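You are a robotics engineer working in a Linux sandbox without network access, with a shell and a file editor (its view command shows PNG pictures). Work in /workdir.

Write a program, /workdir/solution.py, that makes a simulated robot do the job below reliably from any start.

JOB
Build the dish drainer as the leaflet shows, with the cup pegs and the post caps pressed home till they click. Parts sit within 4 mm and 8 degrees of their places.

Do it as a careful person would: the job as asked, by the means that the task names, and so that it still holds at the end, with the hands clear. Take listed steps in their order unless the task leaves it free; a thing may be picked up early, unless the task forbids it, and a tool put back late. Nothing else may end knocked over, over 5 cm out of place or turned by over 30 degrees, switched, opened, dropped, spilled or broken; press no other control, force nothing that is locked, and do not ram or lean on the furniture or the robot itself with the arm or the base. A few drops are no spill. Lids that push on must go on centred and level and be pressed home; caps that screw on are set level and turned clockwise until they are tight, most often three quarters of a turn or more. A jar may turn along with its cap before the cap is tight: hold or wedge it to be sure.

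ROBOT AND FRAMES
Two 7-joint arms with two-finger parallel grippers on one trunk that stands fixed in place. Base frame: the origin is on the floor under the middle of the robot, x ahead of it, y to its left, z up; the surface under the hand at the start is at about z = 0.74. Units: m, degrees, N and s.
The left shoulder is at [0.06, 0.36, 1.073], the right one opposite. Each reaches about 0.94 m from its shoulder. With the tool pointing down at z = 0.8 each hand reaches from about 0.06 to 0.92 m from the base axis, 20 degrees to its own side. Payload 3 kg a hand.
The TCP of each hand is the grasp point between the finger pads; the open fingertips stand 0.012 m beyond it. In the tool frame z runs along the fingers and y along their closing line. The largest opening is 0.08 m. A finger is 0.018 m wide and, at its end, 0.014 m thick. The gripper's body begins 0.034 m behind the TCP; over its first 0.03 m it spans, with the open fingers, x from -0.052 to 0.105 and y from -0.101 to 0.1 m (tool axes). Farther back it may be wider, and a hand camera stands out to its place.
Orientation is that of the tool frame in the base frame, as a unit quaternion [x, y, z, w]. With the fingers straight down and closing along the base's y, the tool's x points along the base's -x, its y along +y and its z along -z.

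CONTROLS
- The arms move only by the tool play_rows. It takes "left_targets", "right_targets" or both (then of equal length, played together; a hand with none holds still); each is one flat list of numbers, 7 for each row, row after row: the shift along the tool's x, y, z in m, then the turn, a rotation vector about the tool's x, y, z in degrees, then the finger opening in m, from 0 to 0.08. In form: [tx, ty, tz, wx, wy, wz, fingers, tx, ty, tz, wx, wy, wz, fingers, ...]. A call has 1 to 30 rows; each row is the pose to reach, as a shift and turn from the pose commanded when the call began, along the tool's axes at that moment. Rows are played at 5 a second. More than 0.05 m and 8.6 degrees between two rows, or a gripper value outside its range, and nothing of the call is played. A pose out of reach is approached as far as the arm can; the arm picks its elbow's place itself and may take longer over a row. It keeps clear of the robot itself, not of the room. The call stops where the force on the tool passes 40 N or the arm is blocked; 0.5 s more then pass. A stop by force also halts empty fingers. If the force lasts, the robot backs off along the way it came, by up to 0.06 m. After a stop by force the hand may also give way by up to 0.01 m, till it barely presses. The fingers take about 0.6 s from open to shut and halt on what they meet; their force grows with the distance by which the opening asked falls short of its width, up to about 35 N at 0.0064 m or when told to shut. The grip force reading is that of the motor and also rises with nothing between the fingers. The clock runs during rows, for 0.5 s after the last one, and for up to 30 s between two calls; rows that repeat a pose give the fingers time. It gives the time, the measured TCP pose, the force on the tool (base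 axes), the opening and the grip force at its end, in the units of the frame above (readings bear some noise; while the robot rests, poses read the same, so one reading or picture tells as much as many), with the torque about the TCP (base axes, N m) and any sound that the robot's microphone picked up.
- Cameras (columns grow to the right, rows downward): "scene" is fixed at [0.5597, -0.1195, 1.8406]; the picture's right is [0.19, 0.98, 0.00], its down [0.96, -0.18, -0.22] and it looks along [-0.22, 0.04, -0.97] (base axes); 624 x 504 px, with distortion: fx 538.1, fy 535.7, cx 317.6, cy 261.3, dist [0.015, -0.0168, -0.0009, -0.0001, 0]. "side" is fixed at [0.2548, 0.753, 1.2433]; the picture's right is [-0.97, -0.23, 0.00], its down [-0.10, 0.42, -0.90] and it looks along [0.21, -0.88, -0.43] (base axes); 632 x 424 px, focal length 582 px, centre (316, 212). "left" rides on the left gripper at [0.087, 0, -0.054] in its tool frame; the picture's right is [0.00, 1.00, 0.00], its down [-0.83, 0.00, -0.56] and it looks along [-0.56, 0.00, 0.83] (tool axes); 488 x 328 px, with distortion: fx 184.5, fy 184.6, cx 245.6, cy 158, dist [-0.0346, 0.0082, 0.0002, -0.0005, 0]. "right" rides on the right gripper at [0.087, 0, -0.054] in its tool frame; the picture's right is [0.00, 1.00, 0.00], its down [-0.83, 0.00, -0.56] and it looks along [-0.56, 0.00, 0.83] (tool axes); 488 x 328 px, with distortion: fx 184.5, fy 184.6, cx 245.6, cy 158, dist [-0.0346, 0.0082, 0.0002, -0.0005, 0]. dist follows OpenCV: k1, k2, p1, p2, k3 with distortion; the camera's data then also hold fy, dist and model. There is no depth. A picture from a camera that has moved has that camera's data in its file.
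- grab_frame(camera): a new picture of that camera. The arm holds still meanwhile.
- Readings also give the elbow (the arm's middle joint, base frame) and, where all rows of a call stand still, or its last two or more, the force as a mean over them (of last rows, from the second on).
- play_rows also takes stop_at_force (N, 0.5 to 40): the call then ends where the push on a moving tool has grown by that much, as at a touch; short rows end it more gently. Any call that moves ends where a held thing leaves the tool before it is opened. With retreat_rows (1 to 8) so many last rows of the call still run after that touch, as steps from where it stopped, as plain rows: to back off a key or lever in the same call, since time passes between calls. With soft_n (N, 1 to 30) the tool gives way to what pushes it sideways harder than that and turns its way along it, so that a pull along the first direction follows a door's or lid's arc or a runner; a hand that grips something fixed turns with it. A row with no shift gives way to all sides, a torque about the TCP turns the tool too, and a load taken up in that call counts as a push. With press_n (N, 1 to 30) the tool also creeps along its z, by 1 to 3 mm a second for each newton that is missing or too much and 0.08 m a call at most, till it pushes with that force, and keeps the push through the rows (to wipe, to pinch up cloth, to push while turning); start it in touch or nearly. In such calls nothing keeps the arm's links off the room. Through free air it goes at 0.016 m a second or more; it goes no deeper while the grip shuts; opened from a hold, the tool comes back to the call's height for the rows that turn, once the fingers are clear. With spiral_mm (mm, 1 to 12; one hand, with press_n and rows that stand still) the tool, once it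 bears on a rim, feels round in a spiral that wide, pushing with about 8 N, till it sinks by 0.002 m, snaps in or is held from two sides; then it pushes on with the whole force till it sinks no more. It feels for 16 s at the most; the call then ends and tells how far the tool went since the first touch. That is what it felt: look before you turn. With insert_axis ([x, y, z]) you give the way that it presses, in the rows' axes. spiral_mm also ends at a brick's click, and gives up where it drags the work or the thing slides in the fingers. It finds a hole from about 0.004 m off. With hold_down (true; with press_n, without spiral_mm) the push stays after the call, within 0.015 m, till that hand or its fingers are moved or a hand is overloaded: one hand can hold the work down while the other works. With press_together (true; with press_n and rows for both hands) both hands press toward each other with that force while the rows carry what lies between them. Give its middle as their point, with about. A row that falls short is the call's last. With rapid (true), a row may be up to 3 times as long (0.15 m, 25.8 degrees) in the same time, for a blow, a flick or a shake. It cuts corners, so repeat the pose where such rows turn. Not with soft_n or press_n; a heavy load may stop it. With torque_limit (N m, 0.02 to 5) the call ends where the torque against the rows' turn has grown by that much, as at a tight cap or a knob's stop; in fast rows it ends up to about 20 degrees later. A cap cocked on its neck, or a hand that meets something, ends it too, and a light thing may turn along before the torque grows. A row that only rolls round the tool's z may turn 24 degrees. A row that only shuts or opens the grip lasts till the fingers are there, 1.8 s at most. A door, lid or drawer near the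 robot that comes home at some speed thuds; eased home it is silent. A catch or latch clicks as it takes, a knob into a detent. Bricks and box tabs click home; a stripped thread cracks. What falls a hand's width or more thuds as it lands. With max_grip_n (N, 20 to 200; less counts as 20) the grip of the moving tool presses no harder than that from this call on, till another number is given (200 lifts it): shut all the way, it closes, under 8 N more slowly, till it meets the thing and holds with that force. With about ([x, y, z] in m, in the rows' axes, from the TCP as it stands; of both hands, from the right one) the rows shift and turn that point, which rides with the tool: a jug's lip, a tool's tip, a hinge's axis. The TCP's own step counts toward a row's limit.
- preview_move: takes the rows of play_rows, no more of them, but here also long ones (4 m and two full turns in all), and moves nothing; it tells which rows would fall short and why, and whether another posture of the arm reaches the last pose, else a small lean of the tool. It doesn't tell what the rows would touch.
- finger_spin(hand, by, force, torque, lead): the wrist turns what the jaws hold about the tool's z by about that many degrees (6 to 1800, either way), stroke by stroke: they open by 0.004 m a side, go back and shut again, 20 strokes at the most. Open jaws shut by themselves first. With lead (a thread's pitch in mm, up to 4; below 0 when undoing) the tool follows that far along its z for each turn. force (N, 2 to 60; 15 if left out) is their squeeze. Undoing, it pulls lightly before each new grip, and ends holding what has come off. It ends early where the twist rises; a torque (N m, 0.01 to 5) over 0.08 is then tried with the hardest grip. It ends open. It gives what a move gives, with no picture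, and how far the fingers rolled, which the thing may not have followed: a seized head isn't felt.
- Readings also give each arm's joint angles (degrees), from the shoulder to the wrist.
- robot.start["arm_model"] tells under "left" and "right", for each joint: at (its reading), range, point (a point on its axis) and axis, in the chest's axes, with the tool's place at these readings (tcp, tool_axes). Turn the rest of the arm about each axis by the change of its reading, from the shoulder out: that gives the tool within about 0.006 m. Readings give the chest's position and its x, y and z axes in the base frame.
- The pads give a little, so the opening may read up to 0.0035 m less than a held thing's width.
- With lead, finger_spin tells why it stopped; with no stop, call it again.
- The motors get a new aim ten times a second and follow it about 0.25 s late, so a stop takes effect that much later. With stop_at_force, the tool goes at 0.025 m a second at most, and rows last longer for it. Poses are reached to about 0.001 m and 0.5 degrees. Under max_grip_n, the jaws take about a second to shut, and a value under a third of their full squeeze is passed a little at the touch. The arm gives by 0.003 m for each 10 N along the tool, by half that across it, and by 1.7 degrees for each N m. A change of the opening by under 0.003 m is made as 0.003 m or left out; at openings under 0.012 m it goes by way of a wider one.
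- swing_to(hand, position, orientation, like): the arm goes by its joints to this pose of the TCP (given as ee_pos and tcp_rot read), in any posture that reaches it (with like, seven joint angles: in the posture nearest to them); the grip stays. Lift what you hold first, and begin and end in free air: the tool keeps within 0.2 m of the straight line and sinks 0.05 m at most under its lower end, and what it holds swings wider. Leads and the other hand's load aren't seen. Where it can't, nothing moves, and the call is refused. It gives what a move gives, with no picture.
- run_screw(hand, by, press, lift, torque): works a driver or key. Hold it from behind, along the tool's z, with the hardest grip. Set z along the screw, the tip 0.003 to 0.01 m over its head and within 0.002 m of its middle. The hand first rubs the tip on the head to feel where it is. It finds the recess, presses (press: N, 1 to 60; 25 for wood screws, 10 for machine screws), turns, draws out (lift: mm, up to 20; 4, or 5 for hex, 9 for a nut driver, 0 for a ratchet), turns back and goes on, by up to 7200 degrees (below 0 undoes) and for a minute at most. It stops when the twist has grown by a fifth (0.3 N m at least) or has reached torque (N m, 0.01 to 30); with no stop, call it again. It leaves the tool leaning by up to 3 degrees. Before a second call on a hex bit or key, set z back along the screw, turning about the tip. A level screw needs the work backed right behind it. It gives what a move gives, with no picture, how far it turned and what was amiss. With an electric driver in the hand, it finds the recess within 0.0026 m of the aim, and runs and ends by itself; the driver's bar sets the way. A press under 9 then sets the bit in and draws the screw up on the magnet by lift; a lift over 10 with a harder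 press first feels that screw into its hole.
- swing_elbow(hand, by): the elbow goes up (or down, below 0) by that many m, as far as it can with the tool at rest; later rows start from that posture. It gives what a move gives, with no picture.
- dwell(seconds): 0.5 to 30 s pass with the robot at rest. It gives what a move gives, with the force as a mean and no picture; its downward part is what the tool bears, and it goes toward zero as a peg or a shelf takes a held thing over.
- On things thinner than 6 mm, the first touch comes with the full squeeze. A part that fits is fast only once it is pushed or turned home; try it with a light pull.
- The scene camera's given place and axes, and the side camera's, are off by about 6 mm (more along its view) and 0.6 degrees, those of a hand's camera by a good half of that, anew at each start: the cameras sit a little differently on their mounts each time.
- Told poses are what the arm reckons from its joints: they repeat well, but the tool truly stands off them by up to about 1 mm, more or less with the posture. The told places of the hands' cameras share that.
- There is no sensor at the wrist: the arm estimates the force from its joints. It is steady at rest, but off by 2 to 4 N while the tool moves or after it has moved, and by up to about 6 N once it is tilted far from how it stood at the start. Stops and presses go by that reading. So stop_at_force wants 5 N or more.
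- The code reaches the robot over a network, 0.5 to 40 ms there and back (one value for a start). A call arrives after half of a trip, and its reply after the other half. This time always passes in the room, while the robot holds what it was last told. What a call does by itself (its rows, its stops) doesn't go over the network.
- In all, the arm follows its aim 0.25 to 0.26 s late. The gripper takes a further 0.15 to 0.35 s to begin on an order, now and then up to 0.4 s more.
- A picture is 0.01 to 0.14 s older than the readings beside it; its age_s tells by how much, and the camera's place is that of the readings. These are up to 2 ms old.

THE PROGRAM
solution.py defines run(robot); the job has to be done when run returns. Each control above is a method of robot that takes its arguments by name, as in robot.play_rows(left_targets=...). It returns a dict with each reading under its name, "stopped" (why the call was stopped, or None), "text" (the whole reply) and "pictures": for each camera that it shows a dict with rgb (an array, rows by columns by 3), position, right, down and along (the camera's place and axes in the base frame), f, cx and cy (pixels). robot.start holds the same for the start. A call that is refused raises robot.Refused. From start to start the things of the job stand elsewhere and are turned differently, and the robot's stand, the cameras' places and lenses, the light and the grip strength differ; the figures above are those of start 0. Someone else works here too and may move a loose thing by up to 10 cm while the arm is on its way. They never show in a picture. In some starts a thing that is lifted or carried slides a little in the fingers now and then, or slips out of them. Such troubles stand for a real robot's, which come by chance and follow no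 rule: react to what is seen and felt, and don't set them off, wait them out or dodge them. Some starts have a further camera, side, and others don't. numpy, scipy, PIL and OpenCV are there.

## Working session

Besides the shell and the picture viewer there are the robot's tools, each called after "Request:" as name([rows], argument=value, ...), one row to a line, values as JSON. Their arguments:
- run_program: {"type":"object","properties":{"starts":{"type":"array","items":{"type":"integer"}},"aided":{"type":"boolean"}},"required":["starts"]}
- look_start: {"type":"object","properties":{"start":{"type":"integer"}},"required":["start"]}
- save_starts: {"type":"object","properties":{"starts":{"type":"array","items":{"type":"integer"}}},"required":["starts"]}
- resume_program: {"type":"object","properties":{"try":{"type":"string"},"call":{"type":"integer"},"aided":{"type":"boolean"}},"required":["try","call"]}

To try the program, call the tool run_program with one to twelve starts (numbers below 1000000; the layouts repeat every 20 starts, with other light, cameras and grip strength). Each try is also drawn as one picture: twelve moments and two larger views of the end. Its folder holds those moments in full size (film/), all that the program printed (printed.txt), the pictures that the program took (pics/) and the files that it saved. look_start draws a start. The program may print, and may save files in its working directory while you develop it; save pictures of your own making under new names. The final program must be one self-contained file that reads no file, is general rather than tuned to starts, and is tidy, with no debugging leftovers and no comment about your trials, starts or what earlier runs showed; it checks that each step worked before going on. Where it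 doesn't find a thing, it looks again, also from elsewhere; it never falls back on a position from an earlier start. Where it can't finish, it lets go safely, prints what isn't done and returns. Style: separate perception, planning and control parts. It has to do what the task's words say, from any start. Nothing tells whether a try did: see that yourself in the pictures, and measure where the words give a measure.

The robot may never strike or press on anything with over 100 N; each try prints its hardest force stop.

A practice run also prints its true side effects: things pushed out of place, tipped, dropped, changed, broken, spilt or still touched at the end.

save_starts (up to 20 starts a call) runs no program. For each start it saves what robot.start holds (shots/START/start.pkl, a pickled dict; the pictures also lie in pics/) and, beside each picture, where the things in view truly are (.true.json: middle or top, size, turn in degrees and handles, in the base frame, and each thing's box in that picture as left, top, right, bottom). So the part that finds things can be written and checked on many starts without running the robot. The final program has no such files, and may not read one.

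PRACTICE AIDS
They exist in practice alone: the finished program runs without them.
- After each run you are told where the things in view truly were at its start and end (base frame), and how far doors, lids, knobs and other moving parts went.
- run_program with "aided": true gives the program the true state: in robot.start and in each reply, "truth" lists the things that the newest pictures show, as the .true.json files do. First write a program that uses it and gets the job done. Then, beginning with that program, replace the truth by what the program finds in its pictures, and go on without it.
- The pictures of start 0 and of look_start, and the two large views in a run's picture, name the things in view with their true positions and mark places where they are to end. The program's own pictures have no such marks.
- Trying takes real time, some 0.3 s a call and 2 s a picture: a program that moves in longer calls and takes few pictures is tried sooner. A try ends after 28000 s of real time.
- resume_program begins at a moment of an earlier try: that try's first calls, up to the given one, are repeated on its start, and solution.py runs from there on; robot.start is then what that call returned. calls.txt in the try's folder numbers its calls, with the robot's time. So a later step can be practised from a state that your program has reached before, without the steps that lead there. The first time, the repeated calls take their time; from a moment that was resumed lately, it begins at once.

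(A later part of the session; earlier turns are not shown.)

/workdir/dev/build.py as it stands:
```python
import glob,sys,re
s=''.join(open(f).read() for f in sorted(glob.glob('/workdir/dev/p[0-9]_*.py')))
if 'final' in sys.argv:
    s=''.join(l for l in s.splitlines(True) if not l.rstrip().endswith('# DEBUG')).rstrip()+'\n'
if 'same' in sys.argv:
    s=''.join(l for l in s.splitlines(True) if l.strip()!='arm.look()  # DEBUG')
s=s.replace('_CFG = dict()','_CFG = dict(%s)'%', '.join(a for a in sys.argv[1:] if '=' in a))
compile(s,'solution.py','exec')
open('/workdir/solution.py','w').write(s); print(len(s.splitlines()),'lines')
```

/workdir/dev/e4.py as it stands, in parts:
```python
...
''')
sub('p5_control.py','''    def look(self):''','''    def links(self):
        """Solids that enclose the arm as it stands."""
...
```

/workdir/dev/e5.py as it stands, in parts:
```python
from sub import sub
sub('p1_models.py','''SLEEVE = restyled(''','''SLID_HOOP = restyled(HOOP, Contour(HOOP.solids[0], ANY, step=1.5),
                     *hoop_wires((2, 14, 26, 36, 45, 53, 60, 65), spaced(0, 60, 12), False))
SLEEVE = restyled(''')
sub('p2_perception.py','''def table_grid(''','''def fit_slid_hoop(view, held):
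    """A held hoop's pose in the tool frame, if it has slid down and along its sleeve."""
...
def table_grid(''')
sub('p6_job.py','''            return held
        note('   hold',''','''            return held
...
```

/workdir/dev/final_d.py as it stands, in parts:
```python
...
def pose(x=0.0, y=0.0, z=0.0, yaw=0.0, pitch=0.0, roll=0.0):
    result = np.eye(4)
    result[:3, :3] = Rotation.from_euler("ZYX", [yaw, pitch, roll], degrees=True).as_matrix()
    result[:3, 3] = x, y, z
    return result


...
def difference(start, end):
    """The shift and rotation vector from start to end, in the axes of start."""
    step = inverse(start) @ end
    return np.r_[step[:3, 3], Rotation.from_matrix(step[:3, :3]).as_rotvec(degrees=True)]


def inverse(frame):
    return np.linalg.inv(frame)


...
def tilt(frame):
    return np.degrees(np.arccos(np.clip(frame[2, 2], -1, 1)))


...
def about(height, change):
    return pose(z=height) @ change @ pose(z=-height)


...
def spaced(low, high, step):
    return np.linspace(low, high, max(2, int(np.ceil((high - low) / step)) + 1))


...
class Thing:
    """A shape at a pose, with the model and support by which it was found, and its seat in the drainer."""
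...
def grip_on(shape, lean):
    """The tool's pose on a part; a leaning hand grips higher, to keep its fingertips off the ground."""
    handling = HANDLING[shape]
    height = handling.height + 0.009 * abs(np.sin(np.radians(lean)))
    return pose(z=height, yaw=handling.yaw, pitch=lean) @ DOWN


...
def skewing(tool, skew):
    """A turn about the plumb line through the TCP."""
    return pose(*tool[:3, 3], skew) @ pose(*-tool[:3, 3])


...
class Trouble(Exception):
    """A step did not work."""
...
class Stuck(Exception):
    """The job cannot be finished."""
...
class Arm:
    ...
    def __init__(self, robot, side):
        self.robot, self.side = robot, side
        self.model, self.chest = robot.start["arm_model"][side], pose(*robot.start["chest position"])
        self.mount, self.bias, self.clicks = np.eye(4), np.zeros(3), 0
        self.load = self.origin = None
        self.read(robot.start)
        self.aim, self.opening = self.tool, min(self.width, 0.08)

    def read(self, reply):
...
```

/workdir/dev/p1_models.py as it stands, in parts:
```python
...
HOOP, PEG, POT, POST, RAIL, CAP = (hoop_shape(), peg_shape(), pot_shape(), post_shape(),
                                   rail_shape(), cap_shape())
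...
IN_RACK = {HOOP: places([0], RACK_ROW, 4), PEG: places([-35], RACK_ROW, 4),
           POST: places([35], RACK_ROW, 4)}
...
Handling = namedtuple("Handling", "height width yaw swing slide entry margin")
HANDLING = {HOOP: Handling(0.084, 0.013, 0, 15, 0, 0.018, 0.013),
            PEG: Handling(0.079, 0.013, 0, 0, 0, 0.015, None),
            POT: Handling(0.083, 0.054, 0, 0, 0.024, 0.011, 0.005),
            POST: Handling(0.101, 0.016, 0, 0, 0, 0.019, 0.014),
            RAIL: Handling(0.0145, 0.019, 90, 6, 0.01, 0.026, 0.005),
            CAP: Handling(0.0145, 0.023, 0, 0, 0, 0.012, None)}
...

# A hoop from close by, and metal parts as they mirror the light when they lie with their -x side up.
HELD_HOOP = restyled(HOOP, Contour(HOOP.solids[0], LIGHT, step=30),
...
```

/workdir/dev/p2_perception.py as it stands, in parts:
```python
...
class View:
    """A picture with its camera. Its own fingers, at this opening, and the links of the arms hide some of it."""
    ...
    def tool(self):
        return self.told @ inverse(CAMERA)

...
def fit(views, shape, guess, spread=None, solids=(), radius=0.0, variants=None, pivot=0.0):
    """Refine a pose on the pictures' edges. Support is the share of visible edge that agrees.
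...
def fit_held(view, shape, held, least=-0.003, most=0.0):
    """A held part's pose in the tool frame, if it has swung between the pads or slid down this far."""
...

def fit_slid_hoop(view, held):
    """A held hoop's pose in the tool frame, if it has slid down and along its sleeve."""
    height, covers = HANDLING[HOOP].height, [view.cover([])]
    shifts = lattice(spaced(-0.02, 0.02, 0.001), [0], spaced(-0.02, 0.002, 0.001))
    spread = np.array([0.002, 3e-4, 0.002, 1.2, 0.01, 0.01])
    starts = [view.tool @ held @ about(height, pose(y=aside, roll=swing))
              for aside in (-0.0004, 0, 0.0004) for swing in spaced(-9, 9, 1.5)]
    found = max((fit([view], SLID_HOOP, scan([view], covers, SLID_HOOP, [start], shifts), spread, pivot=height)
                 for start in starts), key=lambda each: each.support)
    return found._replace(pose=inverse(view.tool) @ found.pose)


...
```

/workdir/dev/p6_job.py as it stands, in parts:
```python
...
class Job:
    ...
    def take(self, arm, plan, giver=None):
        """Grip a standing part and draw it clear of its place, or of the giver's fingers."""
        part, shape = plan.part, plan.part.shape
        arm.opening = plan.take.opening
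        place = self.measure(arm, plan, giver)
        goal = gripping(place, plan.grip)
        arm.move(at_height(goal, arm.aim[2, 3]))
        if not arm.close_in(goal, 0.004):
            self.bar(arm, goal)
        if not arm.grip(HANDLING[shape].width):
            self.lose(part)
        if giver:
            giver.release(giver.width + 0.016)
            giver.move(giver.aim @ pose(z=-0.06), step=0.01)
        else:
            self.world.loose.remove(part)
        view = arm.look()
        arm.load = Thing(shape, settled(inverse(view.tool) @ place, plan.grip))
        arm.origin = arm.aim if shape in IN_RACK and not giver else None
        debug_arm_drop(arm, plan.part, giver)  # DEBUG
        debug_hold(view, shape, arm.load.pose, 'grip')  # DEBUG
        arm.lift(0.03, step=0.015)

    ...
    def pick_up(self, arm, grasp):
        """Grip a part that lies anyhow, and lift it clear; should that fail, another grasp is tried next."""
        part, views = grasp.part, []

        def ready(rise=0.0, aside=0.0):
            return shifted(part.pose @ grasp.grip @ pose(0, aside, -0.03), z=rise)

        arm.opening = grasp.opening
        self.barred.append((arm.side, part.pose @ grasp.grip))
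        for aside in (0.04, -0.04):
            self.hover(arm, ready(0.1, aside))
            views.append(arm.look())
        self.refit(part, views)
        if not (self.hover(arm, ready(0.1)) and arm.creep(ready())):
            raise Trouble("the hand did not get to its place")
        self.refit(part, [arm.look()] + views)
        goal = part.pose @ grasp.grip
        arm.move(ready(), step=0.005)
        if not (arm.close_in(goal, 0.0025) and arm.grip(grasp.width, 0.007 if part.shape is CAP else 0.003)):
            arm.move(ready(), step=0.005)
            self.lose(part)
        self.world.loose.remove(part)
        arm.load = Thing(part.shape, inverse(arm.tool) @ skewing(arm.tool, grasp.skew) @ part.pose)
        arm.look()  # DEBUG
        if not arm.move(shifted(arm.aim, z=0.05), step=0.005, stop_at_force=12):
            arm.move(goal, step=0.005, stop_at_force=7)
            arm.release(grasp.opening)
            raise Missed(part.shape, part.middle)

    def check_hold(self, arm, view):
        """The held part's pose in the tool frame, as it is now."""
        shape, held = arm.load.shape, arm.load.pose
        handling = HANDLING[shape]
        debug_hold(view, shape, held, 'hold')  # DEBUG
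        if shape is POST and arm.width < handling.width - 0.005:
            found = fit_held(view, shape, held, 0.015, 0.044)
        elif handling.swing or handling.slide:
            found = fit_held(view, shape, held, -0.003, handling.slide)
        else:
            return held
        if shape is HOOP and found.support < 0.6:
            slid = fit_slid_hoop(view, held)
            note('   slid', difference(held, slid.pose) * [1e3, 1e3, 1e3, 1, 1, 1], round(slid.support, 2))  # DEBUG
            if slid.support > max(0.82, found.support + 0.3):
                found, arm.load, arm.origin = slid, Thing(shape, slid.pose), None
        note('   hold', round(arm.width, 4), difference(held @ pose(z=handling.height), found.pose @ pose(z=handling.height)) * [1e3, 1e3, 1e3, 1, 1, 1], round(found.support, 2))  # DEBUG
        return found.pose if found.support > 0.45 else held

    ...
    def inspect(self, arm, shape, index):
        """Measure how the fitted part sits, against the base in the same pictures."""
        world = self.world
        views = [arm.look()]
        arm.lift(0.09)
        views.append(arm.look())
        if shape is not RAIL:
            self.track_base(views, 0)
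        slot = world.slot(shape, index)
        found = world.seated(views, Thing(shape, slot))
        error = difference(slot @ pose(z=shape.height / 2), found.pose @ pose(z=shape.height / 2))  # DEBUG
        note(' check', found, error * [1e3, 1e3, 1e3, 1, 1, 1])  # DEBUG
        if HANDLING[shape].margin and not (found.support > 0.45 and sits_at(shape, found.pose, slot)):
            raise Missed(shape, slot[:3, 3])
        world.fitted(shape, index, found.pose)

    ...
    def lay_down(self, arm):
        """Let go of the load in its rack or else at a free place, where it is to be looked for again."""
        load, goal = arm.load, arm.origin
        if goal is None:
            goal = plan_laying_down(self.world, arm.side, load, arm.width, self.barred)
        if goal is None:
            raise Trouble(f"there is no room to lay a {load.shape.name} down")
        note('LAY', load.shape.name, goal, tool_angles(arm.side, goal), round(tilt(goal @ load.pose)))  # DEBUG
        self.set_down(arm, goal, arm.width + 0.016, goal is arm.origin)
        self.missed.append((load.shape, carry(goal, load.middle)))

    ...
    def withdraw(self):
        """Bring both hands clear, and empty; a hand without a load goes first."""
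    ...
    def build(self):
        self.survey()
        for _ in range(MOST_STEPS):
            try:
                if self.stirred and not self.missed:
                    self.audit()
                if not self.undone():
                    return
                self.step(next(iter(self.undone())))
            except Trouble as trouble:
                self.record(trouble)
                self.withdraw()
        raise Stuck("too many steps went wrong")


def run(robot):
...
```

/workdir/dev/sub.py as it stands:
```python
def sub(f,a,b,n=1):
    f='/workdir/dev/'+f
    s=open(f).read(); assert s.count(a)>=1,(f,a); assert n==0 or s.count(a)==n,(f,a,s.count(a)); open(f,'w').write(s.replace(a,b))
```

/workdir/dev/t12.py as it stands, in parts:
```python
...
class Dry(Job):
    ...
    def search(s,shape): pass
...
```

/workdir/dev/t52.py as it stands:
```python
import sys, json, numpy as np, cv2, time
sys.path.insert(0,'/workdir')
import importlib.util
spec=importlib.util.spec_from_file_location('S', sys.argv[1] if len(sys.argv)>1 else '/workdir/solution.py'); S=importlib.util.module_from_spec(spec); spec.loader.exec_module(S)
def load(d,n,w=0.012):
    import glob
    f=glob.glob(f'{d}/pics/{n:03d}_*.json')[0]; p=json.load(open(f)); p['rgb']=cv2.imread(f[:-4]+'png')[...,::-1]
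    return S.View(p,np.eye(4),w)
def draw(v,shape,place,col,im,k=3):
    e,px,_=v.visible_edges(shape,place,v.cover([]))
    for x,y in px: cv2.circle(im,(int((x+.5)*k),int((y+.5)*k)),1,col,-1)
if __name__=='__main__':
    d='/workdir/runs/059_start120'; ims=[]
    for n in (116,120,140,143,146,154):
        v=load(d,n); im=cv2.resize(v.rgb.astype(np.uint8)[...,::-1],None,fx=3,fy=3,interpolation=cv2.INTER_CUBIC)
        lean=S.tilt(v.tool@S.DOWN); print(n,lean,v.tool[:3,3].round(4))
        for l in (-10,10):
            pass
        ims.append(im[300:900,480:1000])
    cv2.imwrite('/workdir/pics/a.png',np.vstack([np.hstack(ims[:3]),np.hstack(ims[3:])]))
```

```bash
cd /workdir && grep -n -A16 "def inspect" dev/p6_job.py | grep note; cat > dev/e6.py <<'EOF'
from sub import sub
sub('p1_models.py','POST: Handling(0.101, 0.016, 0, 0, 0, 0.019, 0.014)','POST: Handling(0.101, 0.016, 0, 0, 0, 0.019, 0.014)')
sub('p2_perception.py','''def fit_slid_hoop(''','''def fit_hanging_post(view, held):
    """A held post's pose in the tool frame, if it has slid down to its pin, about which it may have swung."""
    straight = fit_held(view, POST, held, 0.015, 0.044)
    variants = [pose(z=-slide) @ about(POST.height - 0.005, pose(roll=swing))
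                for slide in spaced(0.015, 0.044, 0.0015) for swing in spaced(-18, 18, 1.5)]
    spread = np.array([1e-4, 3e-4, 0.002, 1.2, 0.01, 0.01])
    swung = fit([view], POST, view.tool @ held, spread, variants=variants, pivot=POST.height - 0.005)
    return swung._replace(pose=inverse(view.tool) @ swung.pose) if swung.support > straight.support + 0.15 else straight


def fit_slid_hoop(''')
sub('p6_job.py','found = fit_held(view, shape, held, 0.015, 0.044)','found = fit_hanging_post(view, held)')
sub('p6_job.py','''        if HANDLING[shape].margin and not (found.support > 0.45 and''','''        least = 0.62 if shape is POST else 0.45
        if HANDLING[shape].margin and not (found.support > least and''')
sub('p5_control.py','''        self.load = self.origin = None
''','''        self.load = self.origin = self.source = None
''')
sub('p6_job.py','''        arm.origin = arm.aim if shape in IN_RACK and not giver else None
''','''        arm.source = None if giver else arm.aim
        arm.origin = arm.source if shape in IN_RACK else None
''')
sub('p6_job.py','''        arm.load = Thing(part.shape, inverse(arm.tool) @ skewing(arm.tool, grasp.skew) @ part.pose)
''','''        arm.load = Thing(part.shape, inverse(arm.tool) @ skewing(arm.tool, grasp.skew) @ part.pose)
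        arm.source = arm.aim
''')
sub('p6_job.py','''"""Let go of the load in its rack or else at a free place, where it is to be looked for again."""''','''"""Let go of the load in its rack, at a free place or else where it was taken; it is then looked for again."""''')
sub('p6_job.py','''        if goal is None:
            raise Trouble(f"there is no room''','''        if goal is None and arm.source is not None:
            goal = arm.source.copy()
        if goal is None:
            raise Trouble(f"there is no room''')
sub('p6_job.py','''                self.withdraw()
        raise Stuck("too many''','''                self.withdraw()
                if any(arm.load for arm in self.arms.values()):
                    raise Stuck("a part could not be laid down") from trouble
        raise Stuck("too many''')
EOF
cd dev && mkdir -p old15 && cp p?_*.py old15/ && python3 e6.py && cd .. && python3 dev/build.py final && cp solution.py dev/final_e.py && cp dev/final_d.py solution.py && diff dev/final_d.py dev/final_e.py; cat > dev/t65.py <<'EOF'
import sys; sys.argv=[sys.argv[0],'/workdir/dev/final_e.py']
from t52 import *
import pickle,glob
def show(f,held):
    dd=S.difference(held@S.pose(z=0.125),f.pose@S.pose(z=0.125)); return '%.2f n%d %s r%.1f'%(f.support,f.count,(dd[:3]*1e3).round(1),dd[3])
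d='/workdir/runs/063_start123'; ims=[]
for n in (455,457,461):
    v=load(d,n,0.006); lean=min((0,10,-10,20,-20,30,-30),key=lambda l:S.tilt(v.tool@S.inverse(S.grip_on(S.POST,l)))); held=S.inverse(S.grip_on(S.POST,lean))
    t=time.time(); f=S.fit_hanging_post(v,held); print(n,lean,show(S.fit_held(v,S.POST,held,.015,.044),held),'|',show(f,held),round(time.time()-t,1))
    im=cv2.resize(v.rgb.astype(np.uint8)[...,::-1],None,fx=3,fy=3,interpolation=cv2.INTER_CUBIC); draw(v,S.POST,f.pose,(0,0,255),im); ims.append(im[300:850,560:940])
cv2.imwrite('/workdir/pics/a.png',np.hstack(ims))
k=0
for d in sorted(glob.glob('/workdir/runs/0[2-4]*')):
    try: L=open(d+'/log.txt').read().splitlines()
    except: continue
    for l in L:
        t=l.split()
        if len(t)>3 and t[1]=='hold' and float(t[2])<0.009 and k<14:
            try: name,held,tag=pickle.load(open(f'{d}/h{t[0]}.pkl','rb')); p=pickle.load(open(f'{d}/v{t[0]}.pkl','rb'))
            except: continue
            if name!='corner post': continue
            p['rgb']=cv2.imdecode(p['png'],1); v=S.View(p,p['mount'],p['w']); k+=1
            print(d[14:],t[0],show(S.fit_held(v,S.POST,held,.015,.044),held),'|',show(S.fit_hanging_post(v,held),held))
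EOF
cd dev; timeout 60 python3 t65.py; grep -h -i "sits\|INSPECT\|fitted" ../runs/039_start60/log.txt | head -20
```

```text
418-        note(' check', found, error * [1e3, 1e3, 1e3, 1, 1, 1])  # DEBUG
2589 lines
693a694,703
> def fit_hanging_post(view, held):
>     """A held post's pose in the tool frame, if it has slid down to its pin, about which it may have swung."""
>     straight = fit_held(view, POST, held, 0.015, 0.044)
>     variants = [pose(z=-slide) @ about(POST.height - 0.005, pose(roll=swing))
>                 for slide in spaced(0.015, 0.044, 0.0015) for swing in spaced(-18, 18, 1.5)]
>     spread = np.array([1e-4, 3e-4, 0.002, 1.2, 0.01, 0.01])
>     swung = fit([view], POST, view.tool @ held, spread, variants=variants, pivot=POST.height - 0.005)
>     return swung._replace(pose=inverse(view.tool) @ swung.pose) if swung.support > straight.support + 0.15 else straight
> 
> 
1826c1836
<         self.load = self.origin = None
---
>         self.load = self.origin = self.source = None
2243c2253,2254
<         arm.origin = arm.aim if shape in IN_RACK and not giver else None
---
>         arm.source = None if giver else arm.aim
>         arm.origin = arm.source if shape in IN_RACK else None
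2275a2287
>         arm.source = arm.aim
2286c2298
<             found = fit_held(view, shape, held, 0.015, 0.044)
---
>             found = fit_hanging_post(view, held)
2365c2377,2378
<         if HANDLING[shape].margin and not (found.support > 0.45 and sits_at(shape, found.pose, slot)):
---
>         least = 0.62 if shape is POST else 0.45
>         if HANDLING[shape].margin and not (found.support > least and sits_at(shape, found.pose, slot)):
2399c2412
<         """Let go of the load in its rack or else at a free place, where it is to be looked for again."""
---
>         """Let go of the load in its rack, at a free place or else where it was taken; it is then looked for again."""
2402a2416,2417
>         if goal is None and arm.source is not None:
>             goal = arm.source.copy()
2560a2576,2577
>                 if any(arm.load for arm in self.arms.values()):
>                     raise Stuck("a part could not be laid down") from trouble
455 10 0.45 n71 [ -0.   -0.2 -17.9] r-0.0 | 0.72 n116 [ -0.    0.3 -43.6] r10.4 1.1
457 10 0.34 n71 [ -0.   -0.1 -16.1] r0.0 | 0.61 n114 [ -0.    0.4 -43.5] r10.3 0.7
461 10 0.44 n114 [ -0.   -0.3 -43.4] r0.0 | 0.60 n114 [ -0.    0.2 -43.2] r10.5 0.7
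022_start10 120 0.90 n99 [  0.  -0. -24.] r0.0 | 0.90 n99 [  0.  -0. -24.] r0.0
022_start10 121 0.84 n100 [ -0.    0.1 -24. ] r0.0 | 0.84 n100 [ -0.    0.1 -24. ] r0.0
022_start10 122 0.75 n101 [ -0.    0.1 -24.1] r0.0 | 0.75 n101 [ -0.    0.1 -24.1] r0.0
022_start3 127 0.82 n92 [ -0.    0.2 -23.8] r-0.0 | 0.82 n92 [ -0.    0.2 -23.8] r-0.0
022_start3 128 0.87 n92 [  0.    0.2 -23.8] r-0.0 | 0.87 n92 [  0.    0.2 -23.8] r-0.0
022_start3 129 0.84 n94 [  0.    0.1 -24.3] r-0.0 | 0.84 n94 [  0.    0.1 -24.3] r-0.0
025_start5 164 0.80 n106 [ -0.1   0.1 -27.3] r-0.0 | 0.80 n106 [ -0.1   0.1 -27.3] r-0.0
025_start5 165 0.92 n106 [ -0.1   0.1 -27.1] r-0.0 | 0.92 n106 [ -0.1   0.1 -27.1] r-0.0
025_start5 166 0.88 n106 [ -0.    0.7 -27. ] r0.0 | 0.88 n106 [ -0.    0.7 -27. ] r0.0
033_start36 106 0.83 n105 [  0.    0.3 -24.6] r-0.0 | 0.83 n105 [  0.    0.3 -24.6] r-0.0
033_start36 107 0.80 n105 [ -0.    0.3 -24.6] r-0.0 | 0.80 n105 [ -0.    0.3 -24.6] r-0.0
033_start36 108 0.65 n105 [  0.   -0.1 -25.4] r-0.0 | 0.65 n105 [  0.   -0.1 -25.4] r-0.0
033_start36 114 0.82 n111 [  0.1   0.1 -32. ] r-0.0 | 0.82 n111 [  0.1   0.1 -32. ] r-0.0
033_start36 115 0.83 n111 [  0.    0.1 -32. ] r-0.0 | 0.83 n111 [  0.    0.1 -32. ] r-0.0
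```

View /workdir/pics/a.png

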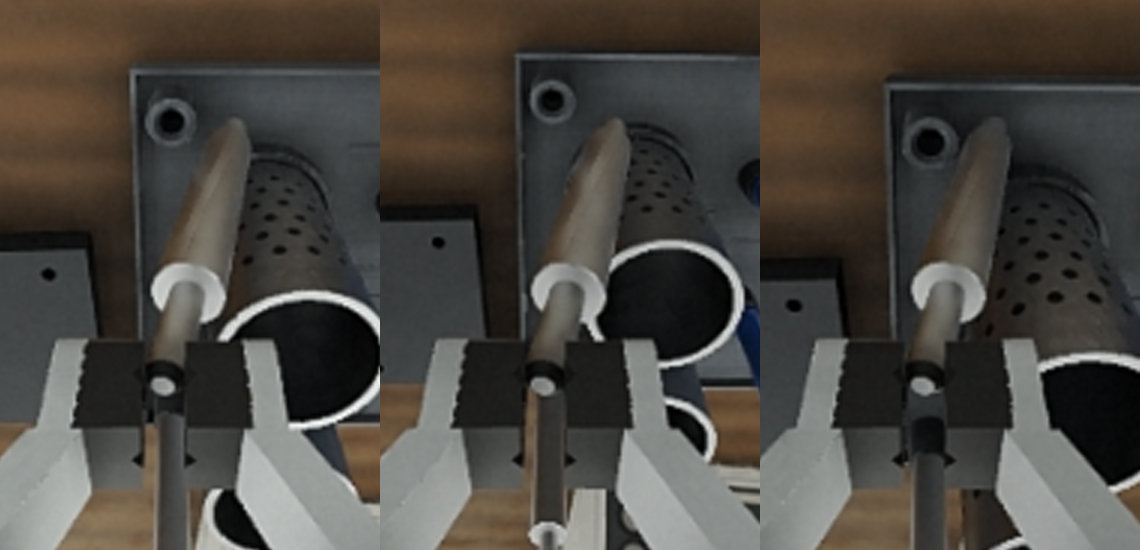

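```bash
cd /workdir && cat > dev/t66.py <<'EOF'
import glob,re,numpy as np
R=[]
for d in sorted(glob.glob('/workdir/runs/0[2-4]*')):
    try: L=open(d+'/log.txt').read().splitlines()
    except: continue
    cur=''
    for l in L:
        if 'INSTALL' in l or 'HAND' in l: cur=l
        m=re.search(r' check \((\S+) (\S+) (\S+) \S+\)\|([\d.]+),',l)
        if m and 'corner post' in cur and abs(float(m[3])-0.7515)<0.004: R.append((float(m[4]),d[14:],l[:3]))
s=np.array([r[0] for r in R]); print(len(s),np.percentile(s,[0,1,5,50])); print(sorted(R)[:12])
EOF
python3 dev/t66.py; cp dev/final_e.py solution.py; python3 dev/lint.py; awk 'length>120{print FILENAME": "FNR}' solution.py; cp dev/final_d.py solution.py
```

```text
324 [0.7    0.7323 0.78   0.87  ]
[(0.7, '033_start34', '133'), (0.71, '037_start54', '131'), (0.73, '025_start14', '140'), (0.73, '037_start47', '104'), (0.74, '026_start14', '128'), (0.74, '039_start58', '104'), (0.75, '036_start1', '128'), (0.75, '036_start11', '117'), (0.75, '037_start48', '107'), (0.76, '033_start35', '123'), (0.76, '037_start50', '138'), (0.76, '039_start60', '162')]
UNUSED def run
[] 124411
```

```bash
cd /workdir && cat > dev/e7.py <<'EOF'
from sub import sub
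sub('p6_job.py','''        if goal is None and arm.source is not None:
            goal = arm.source.copy()
''','''        if goal is None:
            goal = arm.source
''')
sub('p6_job.py','''        least = 0.62 if shape is POST else 0.45
''','''        # A post is so slender that what stands behind its place can pass for half of it.
        least = 0.62 if shape is POST else 0.45
''')
sub('p1_models.py','# A hoop from close by, and metal','# A hoop from close by, as gripped and as slid, and metal')
EOF
cd dev && python3 e7.py && cd .. && python3 dev/build.py final && cp solution.py dev/final_e.py && python3 dev/lint.py; grep -c DEBUG solution.py; awk 'length>120{print FILENAME": "FNR}' solution.py; python3 -c "import solution" && grep -n -A13 "def lay_down" solution.py
```

```text
2590 lines
LONG 369 125 # A hoop from close by, as gripped and as slid, and metal parts as the
UNUSED def run
[] 124491
0
solution.py: 369
2412:    def lay_down(self, arm):
2413-        """Let go of the load in its rack, at a free place or else where it was taken; it is then looked for again."""
2414-        load, goal = arm.load, arm.origin
2415-        if goal is None:
2416-            goal = plan_laying_down(self.world, arm.side, load, arm.width, self.barred)
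2417-        if goal is None:
2418-            goal = arm.source
2419-        if goal is None:
2420-            raise Trouble(f"there is no room to lay a {load.shape.name} down")
2421-        self.set_down(arm, goal, arm.width + 0.016, goal is arm.origin)
2422-        self.missed.append((load.shape, carry(goal, load.middle)))
2423-
2424-    # -- the steps
2425-
```

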